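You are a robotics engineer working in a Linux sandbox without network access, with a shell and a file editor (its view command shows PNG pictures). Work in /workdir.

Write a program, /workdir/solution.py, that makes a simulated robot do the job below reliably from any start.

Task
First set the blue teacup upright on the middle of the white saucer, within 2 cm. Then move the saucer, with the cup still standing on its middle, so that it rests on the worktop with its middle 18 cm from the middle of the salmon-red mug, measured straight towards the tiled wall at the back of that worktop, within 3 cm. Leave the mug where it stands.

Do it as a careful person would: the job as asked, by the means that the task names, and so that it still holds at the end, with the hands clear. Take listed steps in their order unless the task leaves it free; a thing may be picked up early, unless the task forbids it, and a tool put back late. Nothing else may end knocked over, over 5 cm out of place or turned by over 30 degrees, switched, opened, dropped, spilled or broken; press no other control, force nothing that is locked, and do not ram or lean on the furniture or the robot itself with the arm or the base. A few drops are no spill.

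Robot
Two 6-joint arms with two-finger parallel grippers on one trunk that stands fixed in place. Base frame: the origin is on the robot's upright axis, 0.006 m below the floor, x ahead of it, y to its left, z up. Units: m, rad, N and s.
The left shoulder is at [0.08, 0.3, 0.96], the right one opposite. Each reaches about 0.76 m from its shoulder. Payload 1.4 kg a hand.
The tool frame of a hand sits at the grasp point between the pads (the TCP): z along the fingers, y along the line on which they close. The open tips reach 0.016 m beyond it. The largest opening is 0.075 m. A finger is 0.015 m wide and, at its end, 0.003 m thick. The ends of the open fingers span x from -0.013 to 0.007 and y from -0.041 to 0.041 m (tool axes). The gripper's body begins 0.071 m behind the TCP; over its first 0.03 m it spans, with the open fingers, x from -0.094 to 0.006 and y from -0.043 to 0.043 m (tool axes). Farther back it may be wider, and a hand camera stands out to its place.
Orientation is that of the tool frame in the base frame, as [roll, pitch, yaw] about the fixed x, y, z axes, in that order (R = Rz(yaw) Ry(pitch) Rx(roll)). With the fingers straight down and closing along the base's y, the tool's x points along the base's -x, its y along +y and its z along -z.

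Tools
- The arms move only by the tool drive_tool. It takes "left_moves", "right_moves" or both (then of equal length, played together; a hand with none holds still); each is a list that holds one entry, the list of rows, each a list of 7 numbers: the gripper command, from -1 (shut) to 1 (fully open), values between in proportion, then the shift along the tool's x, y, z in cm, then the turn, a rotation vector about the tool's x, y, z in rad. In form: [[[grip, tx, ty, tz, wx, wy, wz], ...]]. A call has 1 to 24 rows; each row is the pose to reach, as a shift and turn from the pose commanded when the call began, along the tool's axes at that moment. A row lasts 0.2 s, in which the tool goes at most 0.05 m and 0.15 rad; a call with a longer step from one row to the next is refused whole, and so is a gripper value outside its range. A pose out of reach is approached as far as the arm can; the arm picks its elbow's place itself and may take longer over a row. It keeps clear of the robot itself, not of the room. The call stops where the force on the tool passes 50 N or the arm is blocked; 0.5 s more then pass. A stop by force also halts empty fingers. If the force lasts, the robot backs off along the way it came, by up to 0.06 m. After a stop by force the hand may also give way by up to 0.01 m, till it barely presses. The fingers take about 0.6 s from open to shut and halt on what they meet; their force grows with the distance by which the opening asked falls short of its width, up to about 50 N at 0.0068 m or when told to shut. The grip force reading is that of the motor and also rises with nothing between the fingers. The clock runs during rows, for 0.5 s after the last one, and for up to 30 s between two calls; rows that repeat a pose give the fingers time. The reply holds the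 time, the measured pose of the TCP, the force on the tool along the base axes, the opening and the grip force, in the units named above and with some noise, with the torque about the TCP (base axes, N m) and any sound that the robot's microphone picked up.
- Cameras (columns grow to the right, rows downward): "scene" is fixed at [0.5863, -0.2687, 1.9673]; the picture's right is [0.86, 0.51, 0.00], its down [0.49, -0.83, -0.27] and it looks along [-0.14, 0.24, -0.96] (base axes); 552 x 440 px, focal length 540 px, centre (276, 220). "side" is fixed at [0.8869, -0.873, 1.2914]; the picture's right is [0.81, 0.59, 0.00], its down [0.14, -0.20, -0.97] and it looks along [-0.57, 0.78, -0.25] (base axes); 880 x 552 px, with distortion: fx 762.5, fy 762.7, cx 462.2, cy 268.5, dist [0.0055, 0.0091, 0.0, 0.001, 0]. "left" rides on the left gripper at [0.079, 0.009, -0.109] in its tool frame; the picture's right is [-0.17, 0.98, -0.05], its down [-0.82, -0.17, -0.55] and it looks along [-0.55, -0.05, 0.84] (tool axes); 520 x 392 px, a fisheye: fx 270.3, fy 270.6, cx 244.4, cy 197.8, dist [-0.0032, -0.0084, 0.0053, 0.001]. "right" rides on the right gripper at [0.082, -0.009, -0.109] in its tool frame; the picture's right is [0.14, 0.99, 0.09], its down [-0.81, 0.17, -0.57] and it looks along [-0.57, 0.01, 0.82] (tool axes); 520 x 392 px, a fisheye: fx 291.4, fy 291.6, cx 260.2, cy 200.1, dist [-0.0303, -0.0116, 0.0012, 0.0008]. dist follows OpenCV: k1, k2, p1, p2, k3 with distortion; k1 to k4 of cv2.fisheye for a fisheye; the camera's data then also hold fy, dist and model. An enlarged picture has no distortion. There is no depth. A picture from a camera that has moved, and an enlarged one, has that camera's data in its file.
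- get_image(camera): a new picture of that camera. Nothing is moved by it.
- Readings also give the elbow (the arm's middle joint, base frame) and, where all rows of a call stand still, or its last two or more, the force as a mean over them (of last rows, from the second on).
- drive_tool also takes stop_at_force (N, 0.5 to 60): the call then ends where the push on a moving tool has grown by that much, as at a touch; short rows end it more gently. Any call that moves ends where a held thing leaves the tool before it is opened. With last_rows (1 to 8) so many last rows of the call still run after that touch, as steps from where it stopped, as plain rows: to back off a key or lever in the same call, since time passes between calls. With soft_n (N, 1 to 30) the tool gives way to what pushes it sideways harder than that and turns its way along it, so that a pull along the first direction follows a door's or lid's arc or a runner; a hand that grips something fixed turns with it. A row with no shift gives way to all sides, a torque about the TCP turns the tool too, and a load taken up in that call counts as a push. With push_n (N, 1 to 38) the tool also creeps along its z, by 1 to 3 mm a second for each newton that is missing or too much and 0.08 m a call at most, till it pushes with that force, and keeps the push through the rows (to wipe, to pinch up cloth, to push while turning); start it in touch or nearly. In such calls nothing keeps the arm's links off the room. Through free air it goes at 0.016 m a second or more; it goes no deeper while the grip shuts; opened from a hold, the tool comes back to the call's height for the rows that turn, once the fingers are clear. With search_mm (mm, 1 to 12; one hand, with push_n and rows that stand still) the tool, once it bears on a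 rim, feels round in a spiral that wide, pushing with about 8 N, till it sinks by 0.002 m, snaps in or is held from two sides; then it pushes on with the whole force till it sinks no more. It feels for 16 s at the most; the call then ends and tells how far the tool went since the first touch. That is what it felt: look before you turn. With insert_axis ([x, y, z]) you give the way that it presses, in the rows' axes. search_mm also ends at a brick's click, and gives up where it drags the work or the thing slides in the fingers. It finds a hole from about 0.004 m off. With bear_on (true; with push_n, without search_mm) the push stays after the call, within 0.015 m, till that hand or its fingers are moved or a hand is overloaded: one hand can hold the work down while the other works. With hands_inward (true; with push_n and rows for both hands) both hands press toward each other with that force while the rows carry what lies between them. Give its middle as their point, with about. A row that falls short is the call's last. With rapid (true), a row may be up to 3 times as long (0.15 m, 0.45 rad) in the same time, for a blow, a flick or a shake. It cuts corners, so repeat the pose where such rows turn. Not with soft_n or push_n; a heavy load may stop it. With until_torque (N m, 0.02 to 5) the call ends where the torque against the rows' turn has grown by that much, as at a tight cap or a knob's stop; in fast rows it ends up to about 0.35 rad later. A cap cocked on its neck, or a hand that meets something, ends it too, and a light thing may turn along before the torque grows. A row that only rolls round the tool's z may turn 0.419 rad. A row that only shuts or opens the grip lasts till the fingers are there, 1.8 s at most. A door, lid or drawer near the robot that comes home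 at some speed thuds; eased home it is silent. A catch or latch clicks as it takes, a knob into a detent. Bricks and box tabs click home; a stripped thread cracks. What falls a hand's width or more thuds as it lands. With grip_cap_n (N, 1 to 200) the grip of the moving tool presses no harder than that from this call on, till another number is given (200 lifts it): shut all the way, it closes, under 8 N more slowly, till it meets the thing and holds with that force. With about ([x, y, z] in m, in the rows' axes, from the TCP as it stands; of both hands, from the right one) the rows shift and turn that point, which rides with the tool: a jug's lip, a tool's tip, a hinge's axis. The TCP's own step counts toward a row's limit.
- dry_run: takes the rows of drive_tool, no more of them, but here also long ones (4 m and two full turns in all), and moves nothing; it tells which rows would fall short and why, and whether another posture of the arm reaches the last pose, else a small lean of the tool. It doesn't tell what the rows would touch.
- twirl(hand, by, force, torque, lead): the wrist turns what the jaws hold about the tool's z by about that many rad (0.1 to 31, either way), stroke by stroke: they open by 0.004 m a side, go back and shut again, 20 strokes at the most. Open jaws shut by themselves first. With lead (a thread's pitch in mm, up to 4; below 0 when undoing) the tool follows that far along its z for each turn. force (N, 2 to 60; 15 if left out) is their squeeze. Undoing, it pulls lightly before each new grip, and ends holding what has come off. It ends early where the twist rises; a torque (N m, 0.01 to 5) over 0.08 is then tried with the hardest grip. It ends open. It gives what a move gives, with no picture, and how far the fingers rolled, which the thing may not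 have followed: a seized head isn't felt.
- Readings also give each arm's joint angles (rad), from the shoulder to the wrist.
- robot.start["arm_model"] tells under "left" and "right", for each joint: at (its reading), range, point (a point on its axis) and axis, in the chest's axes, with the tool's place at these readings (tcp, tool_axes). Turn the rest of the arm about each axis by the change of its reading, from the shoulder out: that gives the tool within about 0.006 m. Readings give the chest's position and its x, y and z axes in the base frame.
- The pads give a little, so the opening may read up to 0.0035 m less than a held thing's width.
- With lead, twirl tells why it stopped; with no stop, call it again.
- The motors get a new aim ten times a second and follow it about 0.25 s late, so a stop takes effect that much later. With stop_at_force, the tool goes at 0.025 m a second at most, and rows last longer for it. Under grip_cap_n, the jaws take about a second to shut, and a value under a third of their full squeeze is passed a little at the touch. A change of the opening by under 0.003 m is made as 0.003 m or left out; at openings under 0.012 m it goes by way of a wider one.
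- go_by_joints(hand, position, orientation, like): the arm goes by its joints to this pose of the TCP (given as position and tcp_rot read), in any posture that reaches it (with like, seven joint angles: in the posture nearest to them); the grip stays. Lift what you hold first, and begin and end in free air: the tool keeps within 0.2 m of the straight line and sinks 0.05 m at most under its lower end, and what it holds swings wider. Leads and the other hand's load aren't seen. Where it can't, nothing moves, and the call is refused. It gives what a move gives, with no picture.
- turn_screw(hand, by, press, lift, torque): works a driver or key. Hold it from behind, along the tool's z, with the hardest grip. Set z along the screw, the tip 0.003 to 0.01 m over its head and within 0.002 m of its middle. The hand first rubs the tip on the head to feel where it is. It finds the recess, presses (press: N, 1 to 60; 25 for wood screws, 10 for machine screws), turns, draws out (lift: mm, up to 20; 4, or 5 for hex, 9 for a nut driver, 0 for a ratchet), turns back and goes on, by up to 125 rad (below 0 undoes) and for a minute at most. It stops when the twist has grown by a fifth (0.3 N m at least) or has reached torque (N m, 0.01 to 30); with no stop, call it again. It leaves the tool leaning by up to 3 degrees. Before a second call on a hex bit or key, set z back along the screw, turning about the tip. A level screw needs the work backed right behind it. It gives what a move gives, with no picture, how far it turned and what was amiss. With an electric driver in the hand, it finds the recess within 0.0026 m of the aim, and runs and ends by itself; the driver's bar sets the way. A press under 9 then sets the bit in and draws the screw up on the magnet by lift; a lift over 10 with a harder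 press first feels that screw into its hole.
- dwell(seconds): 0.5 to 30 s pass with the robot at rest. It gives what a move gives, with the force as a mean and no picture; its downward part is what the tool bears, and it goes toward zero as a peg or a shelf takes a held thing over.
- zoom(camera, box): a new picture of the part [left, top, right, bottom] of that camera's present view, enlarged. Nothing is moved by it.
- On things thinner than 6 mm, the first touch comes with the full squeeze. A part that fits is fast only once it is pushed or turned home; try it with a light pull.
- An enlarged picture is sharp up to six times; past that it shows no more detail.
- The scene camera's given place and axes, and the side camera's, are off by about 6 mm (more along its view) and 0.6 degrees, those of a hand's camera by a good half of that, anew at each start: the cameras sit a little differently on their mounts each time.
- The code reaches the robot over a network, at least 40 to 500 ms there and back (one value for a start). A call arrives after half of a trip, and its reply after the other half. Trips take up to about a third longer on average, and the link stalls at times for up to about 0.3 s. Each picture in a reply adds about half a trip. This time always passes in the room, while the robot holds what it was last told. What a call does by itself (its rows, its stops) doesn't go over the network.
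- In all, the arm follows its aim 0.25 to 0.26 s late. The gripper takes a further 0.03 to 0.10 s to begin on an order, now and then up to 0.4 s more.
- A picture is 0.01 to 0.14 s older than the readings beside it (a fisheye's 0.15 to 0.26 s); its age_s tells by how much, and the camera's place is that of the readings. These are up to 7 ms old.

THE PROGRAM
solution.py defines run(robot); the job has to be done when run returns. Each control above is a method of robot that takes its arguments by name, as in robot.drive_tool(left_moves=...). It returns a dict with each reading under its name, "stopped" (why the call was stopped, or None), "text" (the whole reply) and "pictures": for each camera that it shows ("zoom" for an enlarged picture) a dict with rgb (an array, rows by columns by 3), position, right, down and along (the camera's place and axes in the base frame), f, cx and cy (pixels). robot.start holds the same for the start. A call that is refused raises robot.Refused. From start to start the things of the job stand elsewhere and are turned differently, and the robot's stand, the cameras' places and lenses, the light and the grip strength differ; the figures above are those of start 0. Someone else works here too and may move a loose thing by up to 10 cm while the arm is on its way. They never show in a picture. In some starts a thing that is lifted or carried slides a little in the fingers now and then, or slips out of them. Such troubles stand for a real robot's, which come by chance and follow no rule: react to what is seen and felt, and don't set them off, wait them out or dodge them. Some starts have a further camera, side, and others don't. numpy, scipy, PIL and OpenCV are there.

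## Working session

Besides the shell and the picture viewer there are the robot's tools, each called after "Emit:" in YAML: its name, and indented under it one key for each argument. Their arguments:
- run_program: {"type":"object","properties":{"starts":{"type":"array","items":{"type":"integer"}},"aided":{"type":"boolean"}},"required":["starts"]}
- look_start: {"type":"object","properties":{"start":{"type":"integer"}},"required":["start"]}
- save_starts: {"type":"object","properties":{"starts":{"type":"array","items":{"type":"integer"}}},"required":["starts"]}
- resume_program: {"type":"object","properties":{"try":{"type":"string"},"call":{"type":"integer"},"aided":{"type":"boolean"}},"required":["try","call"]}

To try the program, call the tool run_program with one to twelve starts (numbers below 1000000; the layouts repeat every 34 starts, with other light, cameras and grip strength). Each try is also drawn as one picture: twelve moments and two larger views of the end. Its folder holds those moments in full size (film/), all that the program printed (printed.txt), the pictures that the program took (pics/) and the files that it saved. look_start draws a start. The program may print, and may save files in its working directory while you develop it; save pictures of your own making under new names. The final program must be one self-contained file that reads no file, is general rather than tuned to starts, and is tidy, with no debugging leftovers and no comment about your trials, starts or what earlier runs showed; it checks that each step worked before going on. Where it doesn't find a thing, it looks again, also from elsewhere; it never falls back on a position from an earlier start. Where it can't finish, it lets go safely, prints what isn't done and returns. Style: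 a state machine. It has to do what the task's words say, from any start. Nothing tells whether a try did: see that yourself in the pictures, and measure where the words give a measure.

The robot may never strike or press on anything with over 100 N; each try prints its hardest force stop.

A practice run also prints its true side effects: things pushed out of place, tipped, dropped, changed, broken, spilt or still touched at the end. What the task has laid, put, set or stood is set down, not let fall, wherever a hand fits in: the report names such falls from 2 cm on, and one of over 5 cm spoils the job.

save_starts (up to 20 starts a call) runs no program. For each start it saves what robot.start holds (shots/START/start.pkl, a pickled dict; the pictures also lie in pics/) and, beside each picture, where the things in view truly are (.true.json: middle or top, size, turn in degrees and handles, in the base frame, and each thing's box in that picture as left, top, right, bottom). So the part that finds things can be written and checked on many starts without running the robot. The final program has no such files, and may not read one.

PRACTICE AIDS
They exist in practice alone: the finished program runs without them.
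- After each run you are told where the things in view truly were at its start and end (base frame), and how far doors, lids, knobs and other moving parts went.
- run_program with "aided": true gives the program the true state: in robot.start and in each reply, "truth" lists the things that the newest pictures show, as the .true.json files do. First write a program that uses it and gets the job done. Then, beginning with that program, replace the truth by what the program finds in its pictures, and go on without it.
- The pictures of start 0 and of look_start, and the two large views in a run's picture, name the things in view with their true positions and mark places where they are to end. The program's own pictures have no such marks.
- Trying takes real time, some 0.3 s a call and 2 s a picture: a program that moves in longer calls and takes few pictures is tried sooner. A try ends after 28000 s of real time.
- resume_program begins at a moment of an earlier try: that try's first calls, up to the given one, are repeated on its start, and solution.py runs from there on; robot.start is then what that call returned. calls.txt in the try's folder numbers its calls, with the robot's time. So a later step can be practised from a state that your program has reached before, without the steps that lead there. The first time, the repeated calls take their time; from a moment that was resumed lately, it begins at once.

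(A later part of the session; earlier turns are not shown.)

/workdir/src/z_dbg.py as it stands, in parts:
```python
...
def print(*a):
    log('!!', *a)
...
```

```bash
cd /workdir && cat src/d_job.py
```

```text
# ---------------------------------------------------------------- surveying

WORK_AREA = np.array([0.62, 0.0, 0.91]), (0.32, 0.55, 0)  # roughly where a kitchen worktop lies before the robot
LYING = np.radians(58)  # the tilt at which the cup comes to rest on its wall


class Eyes:
    """Finds the crockery in the cameras' pictures."""

    def __init__(self, robot):
        self.robot = robot

    def picture(self, camera):
        return View(self.robot.get_image(camera=camera)['pictures'][camera], camera)

    def enlarge(self, view, thing):
        half = min(0.1 * view.pixels_per_metre(thing.mouth) / view.size[1], 0.4) * view.size
        centre = np.clip(view.project(thing.mouth), half, view.size - half)
        box = [int(v) for v in (*(centre - half), *(centre + half))]
        return View(self.robot.zoom(camera=view.name, box=box)['pictures']['zoom'])

    def find(self, view, guesses, feet, **doubts):
        """The first of the likely places that an enlargement bears out, or None."""
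        tried = []
        for score, guess in search(view, guesses, feet):
            if score < 0.7 or len(tried) == 3:
                break
            if any(length(guess.foot - foot) < 0.02 for foot in tried):
                continue
            tried.append(guess.foot)
            close = self.enlarge(view, guess)
            thing = fit(close, fit(close, guess, **doubts), **doubts)
            if thing.match > 0.5:
                thing.handle = glaze(close, thing, GLAZE[thing.kind])[1] if thing.kind in GLAZE else None
                return thing
        return None

    def crockery(self, view, floor=None):
        """The saucer, cup and mug that this view shows, by kind; floor is their height if that is known."""
        centre, halves = WORK_AREA
        level = Thing('saucer', centre if floor is None else flat(centre) + floor * UP)
        sway = 0.1 if view.name in SHOULDER else 1e-4
        saucers = [Thing('saucer', rise * UP) for rise in ((-0.02, 0, 0.02, 0.04) if floor is None else [0])]
        saucer = self.find(view, saucers, grid(level.foot, halves, 0.004),
                           rise=0.05 if floor is None else 1e-4, lean=sway)
        level = saucer or level
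        feet = level.place(grid(flat(centre - level.foot), halves, 0.004))
        mugs = [Thing('mug', 0 * UP, level.axis, scale) for scale in (0.94, 1.0, 1.06)]
        mug = self.find(view, mugs, feet, rise=1e-4, lean=1e-4, growth=0.05)
        standing = [Thing('cup', 0.003 * UP, level.axis)]
        lying = [Thing('cup', 0.02 * UP, np.cos(LYING) * UP + np.sin(LYING) * way) for way in around(12)]
        cup = (self.find(view, standing, feet, rise=0.002, lean=0.01, growth=0.01)
               or self.find(view, lying, feet, rise=0.005, lean=0.3, growth=0.01))
        return {thing.kind: thing for thing in (saucer, cup, mug) if thing}


def borrow(things, seen):
    """Add to things what only another camera has seen, levelled and lined up by a thing that both show."""
    level = seen['saucer'].lean if 'saucer' in seen else np.eye(3)
    shared = [kind for kind in ('mug', 'saucer', 'cup') if kind in things and kind in seen]
    for kind in seen.keys() - things.keys():
        thing = seen[kind]
        mine, theirs = (things[shared[0]].foot, seen[shared[0]].foot) if shared else (thing.foot, thing.foot)
        things[kind] = replace(thing, foot=mine + (thing.foot - theirs) @ level, axis=thing.axis @ level)


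# ---------------------------------------------------------------- the job

CUP_TOLERANCE, SAUCER_TOLERANCE, UPRIGHT = 0.013, 0.015, np.radians(15)
MOST_ROUNDS, MOST_CARRIES = 14, 4


class Job:
    """A state machine: each state is a method that returns the next one, or None at the end."""

    def __init__(self, robot):
        self.robot, self.eyes = robot, Eyes(robot)
        self.arms = {hand: Arm(robot, hand) for hand in SHOULDER}
        self.world = None
        self.undone = 'the cup is not on the saucer, nor the saucer in its place'
        self.rounds = self.carries = 0
        self.arm = self.side = self.toward = None  # the arm that is out, and how it takes hold
        self.offset = np.zeros(3)  # from where the scene camera shows a thing to where that arm's readings put it
        self.taken = None  # the pinched thing, where the hand found it
        self.way_out = None  # the opening and the shift that get the fingers off it again
        self.held = None  # the cup in the fingers, in the tool's axes
        self.route = None  # the saucer's planned feet and the tool's headings

    def run(self):
        state = self.clear_the_view
        while state:
            try:
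                state = state()
            except (Setback, self.robot.Refused) as trouble:
                print(f'{state.__name__}: {trouble}')
                state = self.recover

    # ------------------------------------------------------------ deciding what is next

    def clear_the_view(self):
        for arm in self.arms.values():
            rise = forward(arm.hand, FOLDED)[0][2] - 0.02 - arm.place[2]
            if rise > 0.02:
                arm.follow([shifted(arm.hand, arm.posture, share * rise * UP) for share in (0.25, 0.5, 0.75, 1)])
            arm.fold()
        return self.survey

    def survey(self):
        self.rounds += 1
        if self.rounds > MOST_ROUNDS:
            return self.give_up
        world = self.world = self.observe()
        if world.cup.tilt > UPRIGHT or length(flat(world.cup.mouth - world.saucer.mouth)) > CUP_TOLERANCE:
            self.undone, remedy = 'the cup does not stand on the middle of the saucer', self.reach_for_cup
        elif length(flat(world.saucer.foot - world.goal)) > SAUCER_TOLERANCE:
            self.undone, remedy = 'the saucer is not in its place behind the mug', self.reach_for_saucer
        else:
            print('Done: the cup stands on the saucer, and the saucer behind the mug.')
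            return None
        return remedy if self.rounds < MOST_ROUNDS else self.give_up

    def observe(self):
        known = self.world
        view = self.eyes.picture('scene')
        things = self.eyes.crockery(view, known.edge[2] if known else None)
        for camera in ('side', 'right', 'left'):
            if len(things) < len(RIM) and camera in self.robot.start['pictures']:
                borrow(things, self.look_from(camera))
        if len(things) < len(RIM):
            raise Setback(f'no camera shows the {" or ".join(RIM.keys() - things.keys())}')
        nearest = flat(min((t.foot for t in things.values()), key=lambda foot: foot[0]))
        edge, back = (known.edge, known.back) if known else front_edge(view, nearest + things['saucer'].foot * UP)[:2]
        return World(**things, edge=edge, back=back, clutter=Clutter(view, edge, back, things.values()))

    def look_from(self, camera):
        arm = self.arms.get(camera)
        if arm:
            arm.follow([LOOKOUT[camera]])
        seen = self.eyes.crockery(self.eyes.picture(camera))
        if arm:
            arm.fold()
        return seen

    def give_up(self):
        print(f'Not done: {self.undone}.')

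    # ------------------------------------------------------------ checks

    def sight(self, view, thing, halves):
        """Measure a thing with the hand's camera, where the arm's readings put it."""
        seen = locate(view, replace(thing, foot=thing.foot + self.offset, scale=1.0), halves)
        if seen.match < 0.38 or seen.axis @ thing.axis < np.cos(np.radians(25)):
            raise Setback(f'the {thing.kind} is not where it was')
        return seen

    def holding(self, thinnest):
        return thinnest < self.arm.opening < 0.014

    def measure_held(self, view):
        if not self.holding(0.002):
            raise Setback('the cup is not in the fingers')
        arm = self.arm
        cup = locate(view, carried(self.held, arm.place, arm.axes), [0.015] * 3, lean=0.2)
        if cup.match > 0.35:
            self.held = replace(cup, foot=(cup.foot - arm.place) @ arm.axes, axis=cup.axis @ arm.axes)

    # ------------------------------------------------------------ the cup onto the saucer

    def reach_for_cup(self):
        hand, self.side, self.toward = choose_cup_grip(self.world)
        self.arm, self.offset = self.arms[hand], np.zeros(3)
        _, pinch, _, lean = plan_pinch(self.world, hand, self.side, self.world.cup, [self.toward])
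        hover = shifted(hand, pinch, 0.07 * out_of_cup(self.world.cup, forward(hand, pinch)[1]) + 0.01 * UP)
        self.arm.follow(plan_transit(self.world, hand, hover), opening=cup_opening(lean))
        return self.pinch_cup

    def pinch_cup(self):
        arm, world = self.arm, self.world
        for halves in ([0.04] * 3, [0.015] * 3):
            cup = self.taken = self.sight(self.eyes.picture(arm.hand), world.cup, halves)
            self.offset = cup.mouth - world.cup.mouth
            cost, pinch, _, lean = plan_pinch(world, arm.hand, self.side, cup, [self.toward], self.offset)
            if not np.isfinite(cost):
                raise Setback('the cup is out of reach')
            outward = out_of_cup(cup, forward(arm.hand, pinch)[1])
            arm.follow([shifted(arm.hand, pinch, 0.035 * outward)], 0.015, cup_opening(lean))
        self.way_out = cup_opening(lean), 0.045 * outward
        arm.settle([shifted(arm.hand, pinch, 0.015 * outward), pinch], tries=1)
        for force in (7, 15, 30):
            arm.shut(force)
        if not self.holding(0.002):
            raise Setback('the fingers have missed the cup')
        self.held, self.carries, arm.load = pinched_cup(self.side), 0, 1.5
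        return self.carry_cup

    def hover_cup(self, stand):
        """Lift the cup just clear of the saucer's rim and bring it over the place where it is to stand."""
        arm, height = self.arm, self.world.edge[2] + self.offset[2] + 0.036
        drawn_in = shifted(arm.hand, arm.posture, -0.005 * heading(arm.posture[0]))
        arm.settle([at_height(arm.hand, drawn_in, self.held, height)], tries=3)
        self.measure_held(self.eyes.picture(arm.hand))
        over = plan_set_down(self.world, arm.hand, self.held, stand)[1]
        arm.settle(at_height(arm.hand, np.linspace(arm.posture, over, 7)[1:], self.held, height), 0.02, tries=1)

    def carry_cup(self):
        self.carries += 1
        self.hover_cup(Thing('cup', self.world.saucer.foot + self.offset + WELL_HEIGHT * UP))
        return self.place_cup

    def place_cup(self):
        arm, world = self.arm, self.world
        for clearance, halves in ((0.014, [0.11, 0.11, 0.025]), (0.006, [0.012] * 3)):
            view = self.eyes.picture(arm.hand)
            self.measure_held(view)
            saucer = self.sight(view, world.saucer, halves)
            moved = flat(saucer.foot - self.offset - world.saucer.foot)
            if length(moved) > 0.03:
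                world.saucer.foot = world.saucer.foot + moved
                raise Setback('the saucer has been moved')
            self.offset = saucer.foot - world.saucer.foot
            stand = Thing('cup', saucer.foot + WELL_HEIGHT * saucer.axis, saucer.axis)
            down = plan_set_down(world, arm.hand, self.held, stand)[1]
            arm.settle([shifted(arm.hand, down, clearance * UP)], 0.008, tries=1)
        return self.set_down(stand)

    def put_cup_back(self):
        self.carries += 1
        stand = Thing('cup', flat(self.taken.foot) + (self.world.edge + self.offset) * UP)
        self.hover_cup(stand)
        return self.set_down(stand)

    def set_down(self, stand):
        """Stand the cup down, let it take its own weight, and open the fingers as it rights itself."""
        arm = self.arm
        _, down, tilt = plan_set_down(self.world, arm.hand, self.held, stand)
        arm.follow([down], 0.006)
        arm.load = 0.0
        arm.follow([shifted(arm.hand, down, -0.003 * UP)], 0.006)
        self.held, self.way_out = None, (cup_opening(tilt + CUP_WALL_LEAN), 0.045 * out_of_cup(stand, arm.axes))
        self.world.cup = replace(self.world.cup, foot=stand.foot - self.offset, axis=UP)
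        loose = shifted(arm.hand, down, -self.side * 0.045 * np.sin(tilt) * arm.axes[:, 1])
        arm.follow(np.linspace(down, loose, 4), 0.005, self.way_out[0])
        return self.let_go

    # ------------------------------------------------------------ the saucer to its place

    def reach_for_saucer(self):
        hand, self.side, *self.route = plan_slide(self.world)
        self.arm, self.offset, self.toward = self.arms[hand], np.zeros(3), self.route[1][0]
        place, axes = rim_pinch(self.world.saucer, self.toward, SAUCER_RIM_LEAN, self.side)
        hover = within_limits(inverse(hand, place - 0.04 * heading(self.toward) + 0.05 * UP, axes))
        self.arm.follow(plan_transit(self.world, hand, hover), opening=0.026)
        return self.pinch_saucer

    def pinch_saucer(self):
        arm, ahead = self.arm, heading(self.toward)
        for above, halves in ((0.018, [0.04] * 3), (0, [0.012] * 3)):
            self.taken = self.sight(self.eyes.picture(arm.hand), self.world.saucer, halves)
            self.offset = self.taken.foot - self.world.saucer.foot
            pinch = inverse(arm.hand, *rim_pinch(self.taken, self.toward, SAUCER_RIM_LEAN, self.side))
            arm.settle([shifted(arm.hand, pinch, above * UP - 0.03 * ahead)], tries=1)
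        self.way_out = 0.024, 0.012 * UP - 0.04 * ahead
        arm.follow([pinch], 0.008)
        for force in (7, 18):
            arm.shut(force)
        if not self.holding(0.0005):
            raise Setback('the fingers have missed the saucer')
        return self.slide_saucer

    def slide_saucer(self):
        arm, (feet, towards) = self.arm, self.route
        place, axes = rim_pinch(self.taken, towards, SAUCER_RIM_LEAN, self.side)
        try:
            arm.follow(inverse(arm.hand, place + feet - feet[0], axes), 0.012)
        finally:
            ahead = unit(flat(arm.axes[:, 2]))
            self.way_out = 0.024, 0.012 * UP - 0.04 * ahead
            self.world.cup.foot = flat(arm.place - self.offset + 0.07 * ahead) + self.world.cup.foot * UP
        if not self.holding(0.0005):
            raise Setback('the saucer has slipped from the fingers')
        return self.let_go

    # ------------------------------------------------------------ getting clear

    def recover(self):
        if self.held and self.holding(0.002) and self.carries < MOST_CARRIES + 2:
            return self.carry_cup if self.carries < MOST_CARRIES else self.put_cup_back
        if self.way_out:
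            return self.let_go
        return self.withdraw if self.arm else self.survey

    def let_go(self):
        arm, (opening, shift), here = self.arm, self.way_out, self.arm.posture
        self.held, self.way_out, arm.load = None, None, 0.0
        if arm.grip < opening:
            arm.follow([here] * 2, 0.008, opening)
        arm.follow([shifted(arm.hand, here, shift)], 0.011)
        return self.withdraw

    def withdraw(self):
        arm, self.arm = self.arm, None
        arm.follow(plan_transit(self.world, arm.hand, arm.posture)[-2::-1])
        arm.fold()
        return self.survey


def run(robot):
    Job(robot).run()
```

```bash
cd /workdir && cat src/z_dbg.py; cat ed.py; cat brief.py; cat pv.py; cat lib.py; cat t8.py; ls runs
```

```text
# ======== development wrapper: logging only
import builtins, traceback, time
np.set_printoptions(precision=3, suppress=True, linewidth=200)
_log = open('log.txt', 'w')
def log(*a): builtins.print(*a, file=_log, flush=True)
def print(*a):
    log('!!', *a)
mm = lambda v: np.round(np.asarray(v) * 1000).astype(int)
TR = {}
def _body(t):
    y = np.radians(t['yaw']); o = 0.013 if t['name'] == 'teacup' else (t['size'][0] - t['size'][1]) / 2 * (t['name'] == 'mug')
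    return np.array(t['centre']) - o * heading(y)
def _tr():
    return ' '.join(f"{n[0].upper()}{mm(_body(TR[n]))}y{TR[n]['yaw']:.0f}t{TR[n]['tilt']}" for n in ('teacup', 'saucer') if n in TR)
class _Robot:
    def __init__(s, r): s.r = r; s.start = r.start; s.Refused = r.Refused; s.n = 0; s.clock = 0
    def __getattr__(s, k):
        def call(**kw):
            s.n += 1
            rep = getattr(s.r, k)(**kw)
            s.clock = rep.get('clock', s.clock)
            for t in rep.get('truth') or []: TR[t['name']] = t
            extra = [l for l in rep['text'].split('\n') if k == 'drive_tool' and not l.startswith(('left_', 'right_', 'chest', 'clock')) and 'allow a turn' not in l]
            if extra: log('     TEXT', str(extra)[:200])
            return rep
        return call
def _wrap(owner, name, after):
    f = owner[name] if isinstance(owner, dict) else getattr(owner, name)
    def g(*a, **k):
        r = f(*a, **k); after(r, *a, **k); return r
    g.__name__ = name
    owner.__setitem__(name, g) if isinstance(owner, dict) else setattr(owner, name, g)
_wrap(Arm, 'follow', lambda r, s, path, *a, **k: log(f'  {s.robot.n} go {mm(s.place)} err{mm(s.place - forward(s.hand, np.array(path[-1]))[0])} b{np.degrees(np.arccos(-s.axes[2, 2])):.0f} e{s.posture[2]:.2f} L{s.load:.1f} o{s.opening}', _tr()))
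_wrap(Arm, 'shut', lambda r, s, f: log(f'  {s.robot.n} shut{f} {mm(s.place)} o{s.opening}', _tr()))
_wrap(globals(), 'fit', lambda r, v, g, **k: log(f'  {_R.n} fit {r.kind} {mm(r.foot)} ax{np.degrees(np.arcsin(r.axis[:2])).round(0)} s{r.scale:.3f} m{r.match:.2f}'))
_wrap(globals(), 'search', lambda r, v, g, h: log(f'  {_R.n} search {g[0].kind}', [(round(float(a), 2), mm(b.foot[:2]).tolist()) for a, b in r[:3]]))
def _state(name):
    f = getattr(Job, name)
    def g(s):
        log(f'== {name} call {_R.n} t={_R.clock}', (s.arm.hand, s.side, round(float(np.degrees(s.toward)))) if s.arm and name.startswith('pinch') else ''); return f(s)
    g.__name__ = name; setattr(Job, name, g)
for _n in 'survey reach_for_cup pinch_cup carry_cup place_cup reach_for_saucer pinch_saucer slide_saucer let_go withdraw put_cup_back'.split(): _state(_n)
#HOOK
def run(robot):
    global _R
    _R = _Robot(robot)
    try: Job(_R).run()
    except Exception: print('CRASH'); log(traceback.format_exc())
    if TR:
        c, s, m = (_body(TR[n]) for n in ('teacup', 'saucer', 'mug'))
        print(f"END cup {mm((c - s)[:2])} t{TR['teacup']['tilt']} saucer {mm((s - m - 0.18 * heading(np.radians(TR['mug']['yaw'] - 90)))[:2])} t={_R.clock}")
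def sub(f,*pairs):
    s=open(f).read()
    for a,b in zip(pairs[::2],pairs[1::2]):
        assert s.count(a)==1,(s.count(a),a)
        s=s.replace(a,b)
    open(f,'w').write(s)
def cut(f,start,end,new):
    s=open(f).read(); i=s.index(start); j=s.index(end,i+1) if end else len(s)
    open(f,'w').write(s[:i]+new+s[j:])
A,B,C,D=['src/'+n+'.py' for n in 'a_vision b_arm c_plan d_job'.split()]
import sys,glob,re
# one line per try: states, match figures
for D in sorted(sum([glob.glob(f'runs/{p}*') for p in sys.argv[1:]],[])):
    o=[];
    for l in open(D+'/log.txt'):
        if l.startswith('== pinch'): o.append('\n   '+l[9]+re.sub(r"[' ]|ight|eft",'',l[l.index('('):].strip()))
        elif l.startswith('== survey'): o.append('|sv')
        elif l.startswith('== carry'): o.append('|ca')
        elif l.startswith('== place'): o.append('|pl')
        elif l.startswith('!!'): o.append('!'+l[3:60].strip().replace('Done: the cup stands on the saucer, and the saucer behind','Done'))
        elif ' fit ' in l:
            w=l.split(); t=w[2][0]+w[-1][2:].lstrip('0')
            if last==(w[0],w[2]): o[-1]=t
            else: o.append(t)
            last=(w[0],w[2]); continue
        elif 'shut30' in l or 'shut18' in l: o.append(f'{b} '+re.search(r' (o0\S*)',l).group(1))
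        elif ' go ' in l: b=re.search(r' (b\d+)',l).group(1)
        last=None
    print(D[5:],*o)
from lib import *
import sys
# pv.py W run:call ...   (call = number of the call, as in log.txt)
def pic_of(D,call):
    calls=[l.split() for l in open(D+'/calls.txt')]
    k=[int(c[0]) for c in calls if c[-1] in('get_image','zoom')].index(call)
    return [f for f in sorted(glob.glob(D+'/pics/*.png')) if '/000_' not in f][k]
def load(D,call):
    f=pic_of(D,call); c=json.load(open(f[:-4]+'.json')); c['rgb']=cv2.imread(f)[:,:,::-1].copy(); return c
if __name__=='__main__':
    W=int(sys.argv[1]); ims=[]
    for a in sys.argv[2:]:
        r,s,c=a.split(':'); i=cv2.imread(pic_of(f'runs/{r}_start{s}',int(c))); ims.append(cv2.resize(i,(W,int(W*i.shape[0]/i.shape[1])),interpolation=cv2.INTER_AREA))
    cv2.imwrite('v/a.png',mont(ims,min(len(ims),1800//W),sys.argv[2:]))
import json,glob,pickle,os
import numpy as np, cv2
from mont import mont
def start(s): return pickle.load(open(f'shots/{s}/start.pkl','rb'))
def truth(s):
    th={}
    for f in glob.glob(f'shots/{s}/pics/*.true.json'):
        for t in json.load(open(f))['things']: th[t['name']]=t
    return th
def body(t):
    y=np.radians(t['yaw']); o=(t['size'][0]-t['size'][1])/2
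    return np.array(t['centre'][:2])-o*np.array([np.cos(y),np.sin(y)])
def layout(s):
    th=truth(s); a=np.radians(th['mug']['yaw']-90)
    m=body(th['mug'])
    return dict(cup=body(th['teacup']),saucer=np.array(th['saucer']['centre'][:2]),mug=m,goal=m+0.18*np.array([np.cos(a),np.sin(a)]),z=th['saucer']['foot_top_z'][0],ang=a,hy=np.radians(th['teacup']['yaw']),mugr=th['mug']['size'][1]/2,mugh=th['mug']['size'][2])
def proj(c,P):
    P=np.asarray(P,float); d=P-np.array(c['position'])
    x=d@np.array(c['right']);y=d@np.array(c['down']);z=d@np.array(c['along'])
    fy=c.get('fy',c['f'])
    if c.get('model')=='fisheye':
        r=np.hypot(x,y)+1e-12; t=np.arctan2(r,z); k=c['dist']
        td=t*(1+k[0]*t**2+k[1]*t**4+k[2]*t**6+k[3]*t**8); u=x/r*td; v=y/r*td
    else:
        u=x/z;v=y/z
        if c.get('model')=='radial':
            k=c['dist'];r2=u*u+v*v;g=1+k[0]*r2+k[1]*r2*r2+k[4]*r2**3
            u,v=u*g+2*k[2]*u*v+k[3]*(r2+2*u*u),v*g+k[2]*(r2+2*v*v)+2*k[3]*u*v
    return np.stack([c['cx']+c['f']*u,c['cy']+fy*v],-1)
from lib import *
import time,sys
for f in 'a_vision b_arm c_plan'.split(): exec(open(f'src/{f}.py').read())
np.set_printoptions(precision=3,suppress=True,linewidth=200)
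st=start(0)
print(forward('right',FOLDED)[0], [ (inverse(h,np.array(st[h+'_position']),Rotation.from_euler('xyz',st[h+'_tcp_rot']).as_matrix()),st[h+'_joint angles']) for h in SHOULDER])
def world_of(s):
    L=layout(s); v=View(start(s)['pictures']['scene']); T={}
    for k in ('saucer','cup','mug'):
        t=search(v,[Thing(k,np.r_[L[k],L['z']],scale=sc) for sc in ((0.95,1.05) if k=='mug' else (1,))],(0.04,0.04,0))[0][1]
        T[k]=fit(v,t,rise=0.0001,lean=0.0001,growth=0.05 if k=='mug' else 1e-5)
        if k in GLAZE: T[k].handle=glaze(v,T[k],GLAZE[k])[1]
    e,b,q=front_edge(v,min((t.foot for t in T.values()),key=lambda p:p[0]))
    return World(T['cup'],T['saucer'],T['mug'],e,b,Clutter(v,e,b,T.values())),v
def draw(im,hand,q,col):
    place,axes,el,wr=forward(hand,q)
    for b in HAND_BALLS[[0,2,4,7,9,10,11]]: cv2.circle(im,px(place+axes@b[:3]),int(b[3]/RES),col,1)
    cv2.line(im,px(el),px(wr),col,2)
RES=0.003
px=lambda p:(int((0.45-p[1])/RES),int((0.92-p[0])/RES))
if __name__=='__main__':
  ims=[];ss=[int(a) for a in sys.argv[1:]]
  for s in ss:
    W,v=world_of(s); t0=time.time()
    X,Y=np.meshgrid(np.arange(0.92,0.2,-RES),np.arange(0.45,-0.45,-RES),indexing='ij'); P=np.stack([X,Y,X*0+W.edge[2]],-1); uv=v.project(P).astype(np.float32)
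    im=cv2.remap(v.camera['rgb'][:,:,::-1],uv[...,0],uv[...,1],cv2.INTER_LINEAR); m=W.clutter.gap(P)<0.002; im[m&~ndimage.binary_erosion(m)]=(0,0,255)
    hand,side,toward=choose_cup_grip(W); c,q,toward,lean=plan_pinch(W,hand,side,W.cup,[toward]); draw(im,hand,q,(255,200,0))
    c2,q2,tilt=plan_set_down(W,hand,pinched_cup(side),Thing('cup',W.saucer.foot+0.006*UP))
    o=f'{s} mh{np.degrees(bearing(W.mug.handle)):.0f} cup {hand[0]}{side} to{np.degrees(toward):.0f} b{np.degrees(lean):.0f} cr{W.crowding(hand,q[None],[W.mug])[0]:.1f} t{np.degrees(tilt):.0f} cr{W.crowding(hand,q2[None],[W.mug])[0]:.1f}'
    for k in range(3):
        W.cup=replace(W.cup,foot=W.saucer.foot)
        hand,side,feet,tw=plan_slide(W)
        pl,ax=rim_pinch(W.saucer,tw,SAUCER_RIM_LEAN,side); qs=inverse(hand,pl+feet-feet[0],ax)
        o+=f' | {hand[0]}{side} {np.degrees(tw[0]):.0f}>{np.degrees(tw[-1]):.0f} cr{W.crowding(hand,qs,[W.mug]).max():.1f} e{qs[:,2].min():.2f} sg{(W.clutter.gap(feet)-0.0745).min():.3f}'
        cv2.polylines(im,[np.array([px(p) for p in feet])],False,(0,255,0),1); cv2.circle(im,px(feet[-1]),int(0.0745/RES),(0,255,0),1); draw(im,hand,qs[-1],(0,255,255)); draw(im,hand,qs[0],(255,0,255))
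        W.saucer=replace(W.saucer,foot=feet[-1])
        if length(flat(feet[-1]-W.goal))<0.005: break
    print(o,f'{time.time()-t0:.1f}s'); ims.append(im)
  cv2.imwrite('v/a.png',mont(ims,6,ss))
003_start0
004_start24
005_start10
005_start14
005_start17
005_start24
006_start43
006_start58
006_start9
007_start10
007_start14
007_start24
007_start7
008_start10
008_start14
008_start24
009_start0
009_start10
009_start20
010_start0
010_start1
010_start20
010_start23
010_start26
010_start38
```

```bash
cd /workdir && python brief.py 010; sed -n '/reach_for_saucer/,$p' runs/010_start26/log.txt | cut -c1-190 | head -60
```

```text
010_start0 |sv s.00 m.74 c.74 
   c(r,-1,5) c.83 c.81 b23 o0.004 |ca c.52 |pl c.69 s.69 c.69 s.65 |sv s.00 m.74 c.09 c.14 c.11 c.31 c.34 c.23 s.60 m.59 c.81 
   c(r,1,45) c.14 !pinch_cup: the cup is not where it was |sv s.00 m.73 c.13 c.15 c.13 c.31 c.33 c.20 s.56 m.59 c.81 
   c(r,1,45) c.15 !pinch_cup: the cup is not where it was |sv s.00 m.76 c.00 
   s(r,-1,20) s.68 s.61 b61 o0.0018 |sv s.99 m.75 c.90 !Done !END cup [0 3] t0 saucer [-3  9] t=112.8
010_start1 |sv s.00 m.63 c.83 
   c(r,-1,10) c.81 c.74 b21 o0.0039 |ca c.61 |pl c.72 s.79 !place_cup: the saucer has been moved |ca c.72 |pl c.70 s.72 !place_cup: the saucer has been moved |ca c.68 |pl c.72 s.67 c.69 s.68 |sv s.97 m.61 c.12 c.21 c.15 c.21 c.31 c.32 s.79 m.82 c.74 
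   s(r,-1,0) s.33 !pinch_saucer: the saucer is not where it was |sv s.97 m.60 c.11 c.12 c.14 c.21 c.29 c.31 s.79 m.80 c.74 
   s(r,-1,0) s.39 s.32 !pinch_saucer: the saucer is not where it was |sv s.97 m.61 c.14 c.13 c.10 c.23 c.33 c.29 s.79 m.81 c.74 
   s(r,-1,0) s.43 s.31 !pinch_saucer: the saucer is not where it was |sv s.97 m.61 c.16 c.14 c.16 c.18 c.23 c.29 s.79 m.83 c.73 
   s(r,-1,0) s.32 !pinch_saucer: the saucer is not where it was |sv s.97 m.63 c.13 c.13 c.12 c.14 c.32 c.29 s.79 m.84 c.75 
   s(r,-1,0) s.38 !pinch_saucer: the saucer is not where it was |sv s.97 m.61 c.15 c.18 c.10 c.21 c.24 c.32 s.79 m.82 c.75 !Not done: the saucer is not in its place behind the mug. !END cup [1 1] t0 saucer [-141 -228] t=154.5
010_start20 |sv s.00 m.82 c.91 
   c(l,-1,-35) c.87 c.79 b44 o0.0051 |ca c.75 |pl c.71 s.50 !place_cup: the saucer has been moved |ca c.72 |pl c.72 s.65 !place_cup: the saucer has been moved |ca c.80 |pl c.70 s.53 c.68 s.54 |sv s.00 m.85 c.91 
   s(r,1,30) s.67 s.64 b61 o0.0027 |sv s.00 m.85 c.87 !Done !END cup [-1  3] t0 saucer [ 9 -7] t=98.9
010_start23 |sv s.00 m.74 c.81 
   c(l,-1,-35) c.73 c.66 b55 o0.0053 |ca c.63 |pl c.71 s.65 c.68 s.64 |sv s.00 m.70 c.00 
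   s(r,1,40) s.67 s.65 b62 o0.0026 |sv s.00 m.72 c.93 
   c(l,1,15) c.84 c.80 b21 o0.0051 |ca c.68 |pl c.71 s.50 !place_cup: the saucer has been moved |ca c.73 |pl c.50 s.53 !place_cup: the saucer has been moved |ca c.49 |pl c.71 s.62 c.68 s.67 |sv s.00 m.68 c.95 !Done !END cup [-3  2] t0 saucer [ 7 -5] t=161.7
010_start26 |sv s.00 m.81 c.85 
   c(l,-1,-35) c.88 c.73 b44 o0.003 |ca c.60 |pl c.67 s.76 !place_cup: the saucer has been moved |ca c.70 |pl c.73 s.51 !place_cup: the saucer has been moved |ca c.76 |pl c.78 s.40 !place_cup: the saucer has been moved |ca c.78 |pl c.73 s.32 !place_cup: the saucer is not where it was c.30 !put_cup_back: stopped in row 6 (left hand): the held thin |sv s.00 m.80 c.74 
   c(r,1,10) c.81 c.73 b12 o0.005 |ca c.83 |pl c.72 s.62 c.68 s.47 |sv s.00 m.81 c.92 
   s(r,1,40) s.68 s.58 b65 o0.001 |sv s.00 m.81 c.94 
   c(l,1,-5) c.73 c.62 b37 o0.0069 |ca c.53 |pl c.64 s.72 c.51 s.60 |sv s.00 m.80 c.90 
   c(l,1,-25) c.74 c.70 b34 o0.0073 |ca c.57 |pl c.67 s.74 c.63 s.65 |sv s.00 m.81 c.89 
   c(l,1,-25) c.72 c.63 b34 o0.0059 |ca c.59 |pl c.65 s.75 c.41 s.64 |sv s.93 m.80 c.88 !Not done: the cup does not stand on the middle of the sau !END cup [-16   3] t0 saucer [0 0] t=284.7
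010_start38 |sv s.00 m.66 c.97 
   c(r,-1,10) c.86 c.82 b23 o0.004 |ca c.63 |pl c.76 s.67 c.73 s.64 |sv s.00 m.64 c.86 
   s(r,1,30) s.69 s.67 b62 o0.0015 |sv s.78 m.67 c.00 !Done !END cup [-1  0] t0 saucer [ 0 -2] t=89.1
== reach_for_saucer call 77 t=112.2 
  79 go [439 -47 992] err[ 1  0 -2] b62 e2.06 L0.0 o0.0271 T[526  35 951]y-77t0 S[529  37 924]y-84t0
== pinch_saucer call 79 t=122.1 ('right', 1, 40)
  80 fit saucer [523  39 932] ax[-2. -2.] s1.000 m0.68
  81 go [450 -30 968] err[1 0 0] b65 e2.09 L0.0 o0.0271 T[526  35 951]y-77t0 S[529  37 924]y-84t0
  82 fit saucer [522  38 931] ax[-2. -2.] s1.000 m0.58
  83 go [448 -32 947] err[ 0 -1 -1] b65 e2.14 L0.0 o0.0271 T[526  35 951]y-77t0 S[529  37 924]y-84t0
  84 go [471 -13 947] err[ 0 -1 -1] b65 e2.01 L0.0 o0.0271 T[526  35 951]y-77t0 S[529  37 924]y-84t0
  85 shut7 [473 -12 950] o0.001 T[553  37 951]y-78t4 S[532  38 926]y-85t4
  86 shut18 [473 -12 950] o0.001 T[553  37 951]y-78t4 S[532  38 926]y-85t4
== slide_saucer call 86 t=131.2 
  88 go [654 123 953] err[ 1 -1  5] b66 e0.61 L0.0 o0.001 T[724 184 951]y-69t4 S[703 181 926]y-76t4
== let_go call 88 t=138.3 
  89 go [654 123 955] err[0 0 1] b66 e0.61 L0.0 o0.0238 T[721 183 951]y-68t0 S[703 181 924]y-75t0
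  90 go [628  94 960] err[ 0  1 -5] b65 e0.96 L0.0 o0.0238 T[721 183 951]y-68t0 S[703 181 924]y-75t0
== withdraw call 90 t=142.0 
  91 go [ 258 -212 1065] err[-1  1  2] b30 e1.82 L0.0 o0.0238 T[721 183 951]y-68t0 S[703 181 924]y-75t0
== survey call 92 t=148.2 
  93 search saucer [(1.49, [692, 168]), (0.67, [744, 452]), (0.65, [692, 452])]
  94 fit saucer [691 171 923] ax[-0.  0.] s1.000 m1.00
  94 fit saucer [691 171 923] ax[-0.  0.] s1.000 m1.00
  94 search mug [(1.41, [516, 184]), (1.39, [512, 184]), (0.89, [532, 152])]
  95 fit mug [512 186 923] ax[-0.  0.] s1.012 m0.81
  95 fit mug [512 186 923] ax[-0.  0.] s1.011 m0.81
  95 search cup [(1.03, [712, 172]), (0.87, [752, 508]), (0.87, [688, 508])]
  96 fit cup [710 173 926] ax[ 0. -0.] s1.008 m0.94
  96 fit cup [709 173 926] ax[ 1. -0.] s1.009 m0.94
== reach_for_cup call 96 t=148.2 
  98 go [ 632  174 1044] err[ 1 -1 -2] b35 e0.28 L0.0 o0.0449 T[721 183 951]y-68t0 S[703 181 924]y-75t0
== pinch_cup call 98 t=157.0 ('left', 1, -5)
  99 fit cup [721 178 934] ax[-2.  1.] s1.000 m0.73
  100 go [ 661  180 1006] err[ 0  1 -8] b36 e0.36 L0.0 o0.0449 T[721 183 951]y-68t0 S[703 181 924]y-75t0
  101 fit cup [721 180 932] ax[-3.  2.] s1.000 m0.62
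  102 go [ 661  182 1006] err[ 1  0 -5] b36 e0.38 L0.0 o0.0449 T[721 183 951]y-68t0 S[703 181 924]y-75t0
  103 go [674 179 979] err[-1 -1  0] b37 e0.45 L0.0 o0.0449 T[721 183 951]y-68t0 S[703 181 924]y-75t0
  104 shut7 [672 179 966] o0.0076 T[714 191 960]y-65t25 S[703 181 924]y-75t0
  105 shut15 [672 179 966] o0.0069 T[714 191 960]y-65t25 S[703 181 924]y-75t0
  106 shut30 [672 179 966] o0.0069 T[714 191 960]y-65t25 S[703 181 924]y-75t0
== carry_cup call 106 t=168.6 
  107 go [665 180 996] err[-1  0 -5] b38 e0.53 L1.5 o0.0069 T[707 191 991]y-65t28 S[703 181 924]y-75t0
  108 go [ 667  179 1006] err[ 2 -1  5] b39 e0.51 L2.0 o0.0069 T[ 710  191 1002]y-66t29 S[703 181 924]y-75t0
  109 go [664 179 999] err[-1 -1 -2] b38 e0.52 L1.5 o0.0069 T[707 192 995]y-65t28 S[703 181 924]y-75t0
  110 fit cup [721 187 975] ax[-32.   3.] s1.000 m0.53
  111 go [642 184 999] err[-1 -1  0] b36 e0.43 L1.5 o0.0069 T[685 181 993]y-84t26 S[703 181 924]y-75t0
== place_cup call 111 t=176.3 
  112 fit cup [699 180 974] ax[-30.   2.] s1.000 m0.64
  112 fit saucer [706 182 925] ax[-3.  1.] s1.000 m0.72
  113 go [649 182 977] err[-1  0 -3] b32 e0.26 L1.5 o0.0069 T[690 184 968]y-79t23 S[703 181 924]y-75t0
  114 fit cup [705 183 952] ax[-28.  -1.] s1.000 m0.51
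  114 fit saucer [707 180 925] ax[-3.  1.] s1.000 m0.60
  115 go [651 180 967] err[ 0 -1 -5] b33 e0.34 L1.5 o0.0066 T[692 178 958]y-80t23 S[703 181 924]y-75t0
  116 go [651 180 971] err[ 0 -1  0] b33 e0.34 L2.1 o0.0066 T[693 179 963]y-80t23 S[703 181 924]y-75t0
  117 go [653 179 966] err[ 2 -2  1] b33 e0.38 L2.1 o0.0066 T[695 178 958]y-80t24 S[703 181 924]y-75t0
  118 go [648 180 965] err[-3 -1  2] b32 e0.38 L0.0 o0.0066 T[690 179 958]y-80t23 S[703 181 924]y-75t0
  119 go [653 176 969] err[-1  0 -1] b33 e0.27 L0.0 o0.0449 T[685 178 951]y-73t0 S[703 181 924]y-75t0
== let_go call 119 t=186.6 
  120 go [ 632  178 1009] err[-1 -1  0] b33 e0.28 L0.0 o0.0449 T[685 178 951]y-73t0 S[703 181 924]y-75t0
== withdraw call 120 t=188.9 
  121 go [ 251  230 1057] err[-2 -1  1] b30 e1.82 L0.0 o0.0449 T[685 178 951]y-73t0 S[703 181 924]y-75t0
== survey call 122 t=193.9 
```

```bash
cd /workdir && sed -n '/place_cup/,/reach_for_saucer/p' runs/010_start26/log.txt | cut -c1-190 | head -90
```

```text
== place_cup call 19 t=31.7 
  20 fit cup [531  30 962] ax[-6.  4.] s1.000 m0.67
  20 fit saucer [528 -54 922] ax[-6.  3.] s1.000 m0.76
!! place_cup: the saucer has been moved
== carry_cup call 20 t=31.7 
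  21 go [ 485   66 1020] err[-1  1 -4] b14 e0.50 L1.5 o0.0026 T[522  51 982]y-94t4 S[529  37 924]y-84t0
  22 fit cup [528  32 957] ax[-7.  5.] s1.000 m0.70
  23 go [ 486  -12 1019] err[ 1 -1 -2] b21 e0.36 L1.5 o0.0023 T[525 -30 976]y-99t7 S[529  37 924]y-84t0
== place_cup call 23 t=36.0 
  24 fit cup [529 -50 954] ax[-8.  6.] s1.000 m0.73
  24 fit saucer [ 531 -159  903] ax[-3.  5.] s1.000 m0.51
!! place_cup: the saucer has been moved
== carry_cup call 24 t=36.0 
  25 go [ 481   -7 1024] err[ 0  1 -4] b21 e0.42 L1.5 o0.0023 T[520 -26 980]y-100t7 S[529  37 924]y-84t0
  26 go [ 482   -8 1028] err[1 0 1] b22 e0.43 L2.2 o0.0023 T[521 -27 986]y-100t7 S[529  37 924]y-84t0
  27 fit cup [525 -47 964] ax[-8.  6.] s1.000 m0.76
  28 go [ 487 -107 1025] err[ 1 -2  7] b35 e0.38 L2.2 o0.0023 T[ 530 -137  993]y-107t19 S[529  37 924]y-84t0
  29 go [ 485 -104 1015] err[-1  2 -3] b33 e0.37 L1.4 o0.0023 T[ 526 -133  981]y-107t17 S[529  37 924]y-84t0
== place_cup call 29 t=43.6 
  30 fit cup [ 530 -157  963] ax[-14.  15.] s1.000 m0.78
  30 fit saucer [ 520 -271  940] ax[-2.  6.] s1.000 m0.40
!! place_cup: the saucer has been moved
== carry_cup call 30 t=43.6 
  31 go [ 481  -99 1014] err[ 0  1 -6] b32 e0.44 L1.4 o0.0023 T[ 522 -128  977]y-107t16 S[529  37 924]y-84t0
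  32 go [ 482 -100 1019] err[1 0 0] b34 e0.45 L2.1 o0.0023 T[ 523 -130  984]y-107t17 S[529  37 924]y-84t0
  33 fit cup [ 528 -153  967] ax[-14.  16.] s1.000 m0.78
  34 go [ 475 -208 1014] err[ 0 -2  7] b48 e0.39 L2.1 o0.0023 T[ 516 -245  992]y-115t32 S[529  37 924]y-84t0
  35 go [ 475 -205 1010] err[1 1 4] b47 e0.40 L1.5 o0.0023 T[ 515 -243  988]y-115t31 S[529  37 924]y-84t0
== place_cup call 35 t=51.1 
  36 fit cup [ 521 -272  976] ax[-19.  28.] s1.000 m0.73
  36 fit saucer [ 441 -236  914] ax[ 1. -2.] s1.000 m0.32
!! place_cup: the saucer is not where it was
== put_cup_back call 36 t=51.1 
  37 go [ 472 -200  997] err[-1  1 -9] b46 e0.48 L1.5 o0.0023 T[ 511 -238  972]y-115t30 S[529  37 924]y-84t0
  38 go [ 474 -203 1012] err[ 2 -2  5] b48 e0.47 L2.3 o0.0023 T[ 514 -242  980]y-114t24 S[529  37 924]y-84t0
  39 go [ 473 -202 1011] err[ 1 -1  5] b48 e0.49 L1.8 o0.0026 T[ 511 -239  967]y-112t10 S[529  37 924]y-84t0
  40 go [ 472 -202 1012] err[ 0 -1  6] b48 e0.47 L1.4 o0.0026 T[ 510 -237  966]y-112t7 S[529  37 924]y-84t0
  41 fit cup [ 526 -252  978] ax[-19.  23.] s1.000 m0.30
     TEXT ['stopped in row 6 (left hand): the held thing left the tool; the commanded pose is now the measured one']
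!! put_cup_back: stopped in row 6 (left hand): the held thing left the tool; the commanded pose is now the measured one
== let_go call 42 t=59.5 
  43 go [ 517 -159 1018] err[-1 -1  3] b48 e0.43 L0.0 o0.0479 T[ 581 -218  963]y-116t0 S[529  37 924]y-84t0
  44 go [ 500 -149 1060] err[-2 -3  6] b48 e0.41 L0.0 o0.0479 T[ 581 -218  963]y-116t0 S[529  37 924]y-84t0
== withdraw call 44 t=63.3 
  45 go [ 235  184 1062] err[1 0 4] b31 e1.81 L0.0 o0.0479 T[ 581 -218  963]y-116t0 S[529  37 924]y-84t0
== survey call 46 t=68.8 
  47 search saucer [(1.5, [516, 28]), (0.65, [744, 452]), (0.65, [692, 452])]
  48 fit saucer [519  28 923] ax[-0.  0.] s1.000 m1.00
  48 fit saucer [519  28 923] ax[-0.  0.] s1.000 m1.00
  48 search mug [(1.4, [516, 184]), (1.37, [512, 184]), (0.87, [532, 152])]
  49 fit mug [512 186 923] ax[-0.  0.] s1.011 m0.80
  49 fit mug [512 186 923] ax[-0.  0.] s1.011 m0.80
  49 search cup [(1.34, [568, -224]), (0.85, [688, 508]), (0.84, [716, 412])]
  50 fit cup [ 567 -225  927] ax[ 0. -0.] s1.025 m0.73
  50 fit cup [ 567 -225  927] ax[ 0. -0.] s1.028 m0.74
== reach_for_cup call 50 t=68.8 
  52 go [ 563 -230 1064] err[8 1 3] b23 e0.27 L0.0 o0.03 T[ 581 -218  963]y-116t0 S[529  37 924]y-84t0
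== pinch_cup call 52 t=78.1 ('right', 1, 10)
  53 fit cup [ 583 -219  948] ax[-1. -1.] s1.000 m0.81
  54 go [ 569 -226 1042] err[10  3  4] b21 e0.25 L0.0 o0.03 T[ 581 -218  963]y-116t0 S[529  37 924]y-84t0
  55 fit cup [ 583 -218  946] ax[-2. -1.] s1.000 m0.73
  56 go [ 570 -224 1048] err[12  3 10] b22 e0.23 L0.0 o0.03 T[ 581 -218  963]y-116t0 S[529  37 924]y-84t0
  57 go [ 540 -231  996] err[-1  0 -2] b12 e0.54 L0.0 o0.03 T[ 581 -218  963]y-116t0 S[529  37 924]y-84t0
  58 shut7 [ 536 -232  997] o0.0053 T[ 576 -222  963]y-121t1 S[529  37 924]y-84t0
  59 shut15 [ 536 -232  997] o0.005 T[ 576 -222  963]y-121t1 S[529  37 924]y-84t0
  60 shut30 [ 536 -232  997] o0.005 T[ 576 -222  963]y-121t1 S[529  37 924]y-84t0
== carry_cup call 60 t=88.8 
  61 go [ 528 -234 1026] err[-1  0 -2] b15 e0.60 L1.5 o0.005 T[ 569 -223  993]y-121t5 S[529  37 924]y-84t0
  62 fit cup [ 572 -222  977] ax[-6. -3.] s1.000 m0.83
  63 go [ 495    0 1027] err[-1  2  2] b22 e0.39 L1.5 o0.005 T[527  30 998]y-88t12 S[529  37 924]y-84t0
== place_cup call 63 t=95.4 
  64 fit cup [531  38 983] ax[-10. -10.] s1.000 m0.72
  64 fit saucer [531  44 928] ax[-2. -3.] s1.000 m0.62
  65 go [503   3 999] err[-1  2  1] b16 e0.25 L1.5 o0.005 T[522  38 966]y-73t6 S[529  37 924]y-84t0
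  66 fit cup [528  44 949] ax[-5. -7.] s1.000 m0.68
  66 fit saucer [533  42 929] ax[-2. -3.] s1.000 m0.47
  67 go [503   2 990] err[-2  1 -2] b16 e0.32 L1.5 o0.005 T[528  35 957]y-79t6 S[529  37 924]y-84t0
  68 go [506   3 985] err[ 1  1 -1] b17 e0.37 L1.5 o0.005 T[529  37 952]y-79t7 S[529  37 924]y-84t0
  69 go [505   3 985] err[0 2 2] b17 e0.41 L0.0 o0.005 T[530  37 952]y-79t7 S[529  37 924]y-84t0
  70 go [506   5 983] err[-1  0 -4] b16 e0.30 L0.0 o0.033 T[526  35 951]y-77t0 S[529  37 924]y-84t0
== let_go call 70 t=105.3 
  71 go [ 495   -6 1023] err[4 3 4] b18 e0.26 L0.0 o0.033 T[526  35 951]y-77t0 S[529  37 924]y-84t0
== withdraw call 71 t=107.4 
  72 go [ 258 -201 1068] err[-1 -1  1] b30 e1.82 L0.0 o0.033 T[526  35 951]y-77t0 S[529  37 924]y-84t0
== survey call 73 t=112.2 
  74 search saucer [(1.49, [516, 28]), (0.66, [692, 452]), (0.65, [744, 452])]
  75 fit saucer [519  28 923] ax[-0.  0.] s1.000 m1.00
  75 fit saucer [519  28 923] ax[-0.  0.] s1.000 m1.00
  75 search mug [(1.41, [516, 184]), (1.38, [512, 184]), (0.87, [532, 152])]
  76 fit mug [512 186 923] ax[-0.  0.] s1.011 m0.80
```

```bash
cd /workdir && cat > solution.py <<'EOF'
import numpy as np
def run(robot):
    def show(tag,r):
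        T={t['name']:t for t in r.get('truth') or []}
        print(tag,r['right_position'],r['right_opening'],r['right_grasp_force'],r['stopped'],*[(np.round(np.array(T[n]['centre'])*1000).astype(int).tolist(),T[n]['tilt']) for n in ('teacup','saucer') if n in T])
    for o in (0.0135,0.0103,0.0071,0.0039,0.0007):
        show(o,robot.drive_tool(right_moves=[[[o/0.0375-1,0,0,0,0,0,0]]],grip_cap_n=200))
    show('shut',robot.drive_tool(right_moves=[[[-1,0,0,0,0,0,0]]],grip_cap_n=18))
EOF
```

```text
(no output)
```

Emit:
resume_program:
  try: "010_start26"
  call: 84
  aided: true

```text
start 26: the program ran to its end; ended at 135 s after 6 calls; force stops 0; side effects: saucer is still touched; picture: runs/011_start26/film.png
truly, at the start (base frame, m): teacup middle [0.676, -0.037, 0.945], turned -98.0 degrees; saucer middle [0.529, 0.037, 0.924], turned -84.0 degrees; deep worktop top [0.851, 0.046, 0.914], turned -94.0 degrees; mug middle [0.523, 0.214, 0.961], turned 86.0 degrees; lid middle [0.598, 0.341, 1.008], turned -92.0 degrees; spice jar middle [0.598, 0.341, 0.964], turned -92.0 degrees; teaspoon middle [0.599, -0.349, 0.921], turned 23.0 degrees; juice glass middle [0.641, -0.528, 0.955], turned -121.0 degrees; top drawer unit drawer middle [0.511, -0.263, 0.783], slid to 0.0 (shut 0.0, open 0.475); oven temperature dial middle [0.491, -0.726, 0.817], turned to 0.0 degrees (shut 0.0, open 270.0)
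truly, at the end (base frame, m): teacup middle [0.556, 0.025, 0.951], turned -78.0 degrees; saucer middle [0.532, 0.038, 0.926], turned -85.0 degrees; deep worktop top [0.851, 0.046, 0.914], turned -94.0 degrees; trivet middle [0.595, -0.19, 0.923], turned -86.0 degrees; mug middle [0.523, 0.214, 0.961], turned 86.0 degrees; top drawer unit drawer middle [0.511, -0.263, 0.783], slid to 0.0 (shut 0.0, open 0.475); teaspoon middle [0.599, -0.349, 0.921], turned 23.0 degrees; lid middle [0.598, 0.341, 1.008], turned -92.0 degrees; spice jar middle [0.598, 0.341, 0.964], turned -92.0 degrees; second drawer unit drawer middle [0.511, -0.263, 0.639], slid to 0.0 (shut 0.0, open 0.475); lemon middle [0.855, -0.12, 0.958], turned -64.0 degrees; lemon juicer middle [0.894, 0.025, 0.954], turned -98.0 degrees
truly, parts that move: top drawer unit drawer slides from 0 (shut) to 475 (open) mm: 0 at the start, 0 to 0 on the way, 0 at the end; oven temperature dial turns from 0 (shut) to 270 (open) degrees: 0 at the start, 0 to 0 on the way, 0 at the end; second drawer unit drawer slides from 0 (shut) to 475 (open) mm: 0 at the start, 0 to 0 on the way, 0 at the end
0.0135 [0.4712, -0.013, 0.9473] 0.0132 0.2 None ([529, 22, 951], 0) ([529, 37, 924], 0)
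0.0103 [0.4714, -0.0133, 0.9473] 0.0102 0.0 None ([529, 22, 951], 0) ([529, 37, 924], 0)
0.0071 [0.4712, -0.0132, 0.9471] 0.0079 0.4 None ([529, 22, 951], 0) ([529, 37, 924], 0)
0.0039 [0.4708, -0.0137, 0.9459] 0.0046 0.1 None ([529, 22, 951], 0) ([530, 37, 924], 0)
0.0007 [0.4726, -0.0119, 0.9501] 0.0007 60.0 None ([556, 25, 951], 4) ([532, 38, 926], 4)
shut [0.4727, -0.0119, 0.9501] 0.0007 60.0 None ([556, 25, 951], 4) ([532, 38, 926], 4)
```

```bash
cd /workdir && cat > solution.py <<'EOF'
import numpy as np
def run(robot):
    def show(tag,r):
        T={t['name']:t for t in r.get('truth') or []}
        print(tag,r['right_position'],r['right_tcp_rot'],r['right_opening'],r['right_grasp_force'],r['stopped'],*[(np.round(np.array(T[n]['centre'])*1000).astype(int).tolist(),T[n]['tilt']) for n in ('teacup','saucer') if n in T])
    robot.get_image(camera='right')
    for o in (0.0117,0.0085,0.0053,0.0021):
        show(o,robot.drive_tool(right_moves=[[[o/0.0375-1,0,0,0,0,0,0]]],grip_cap_n=200))
    robot.get_image(camera='right')
    show('shut',robot.drive_tool(right_moves=[[[-1,0,0,0,0,0,0]]],grip_cap_n=18))
    robot.get_image(camera='right')
    r=robot.dwell(seconds=1); print([t for t in r['truth'] if t['name'] in('teacup','saucer')])
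EOF
```

```text
(no output)
```

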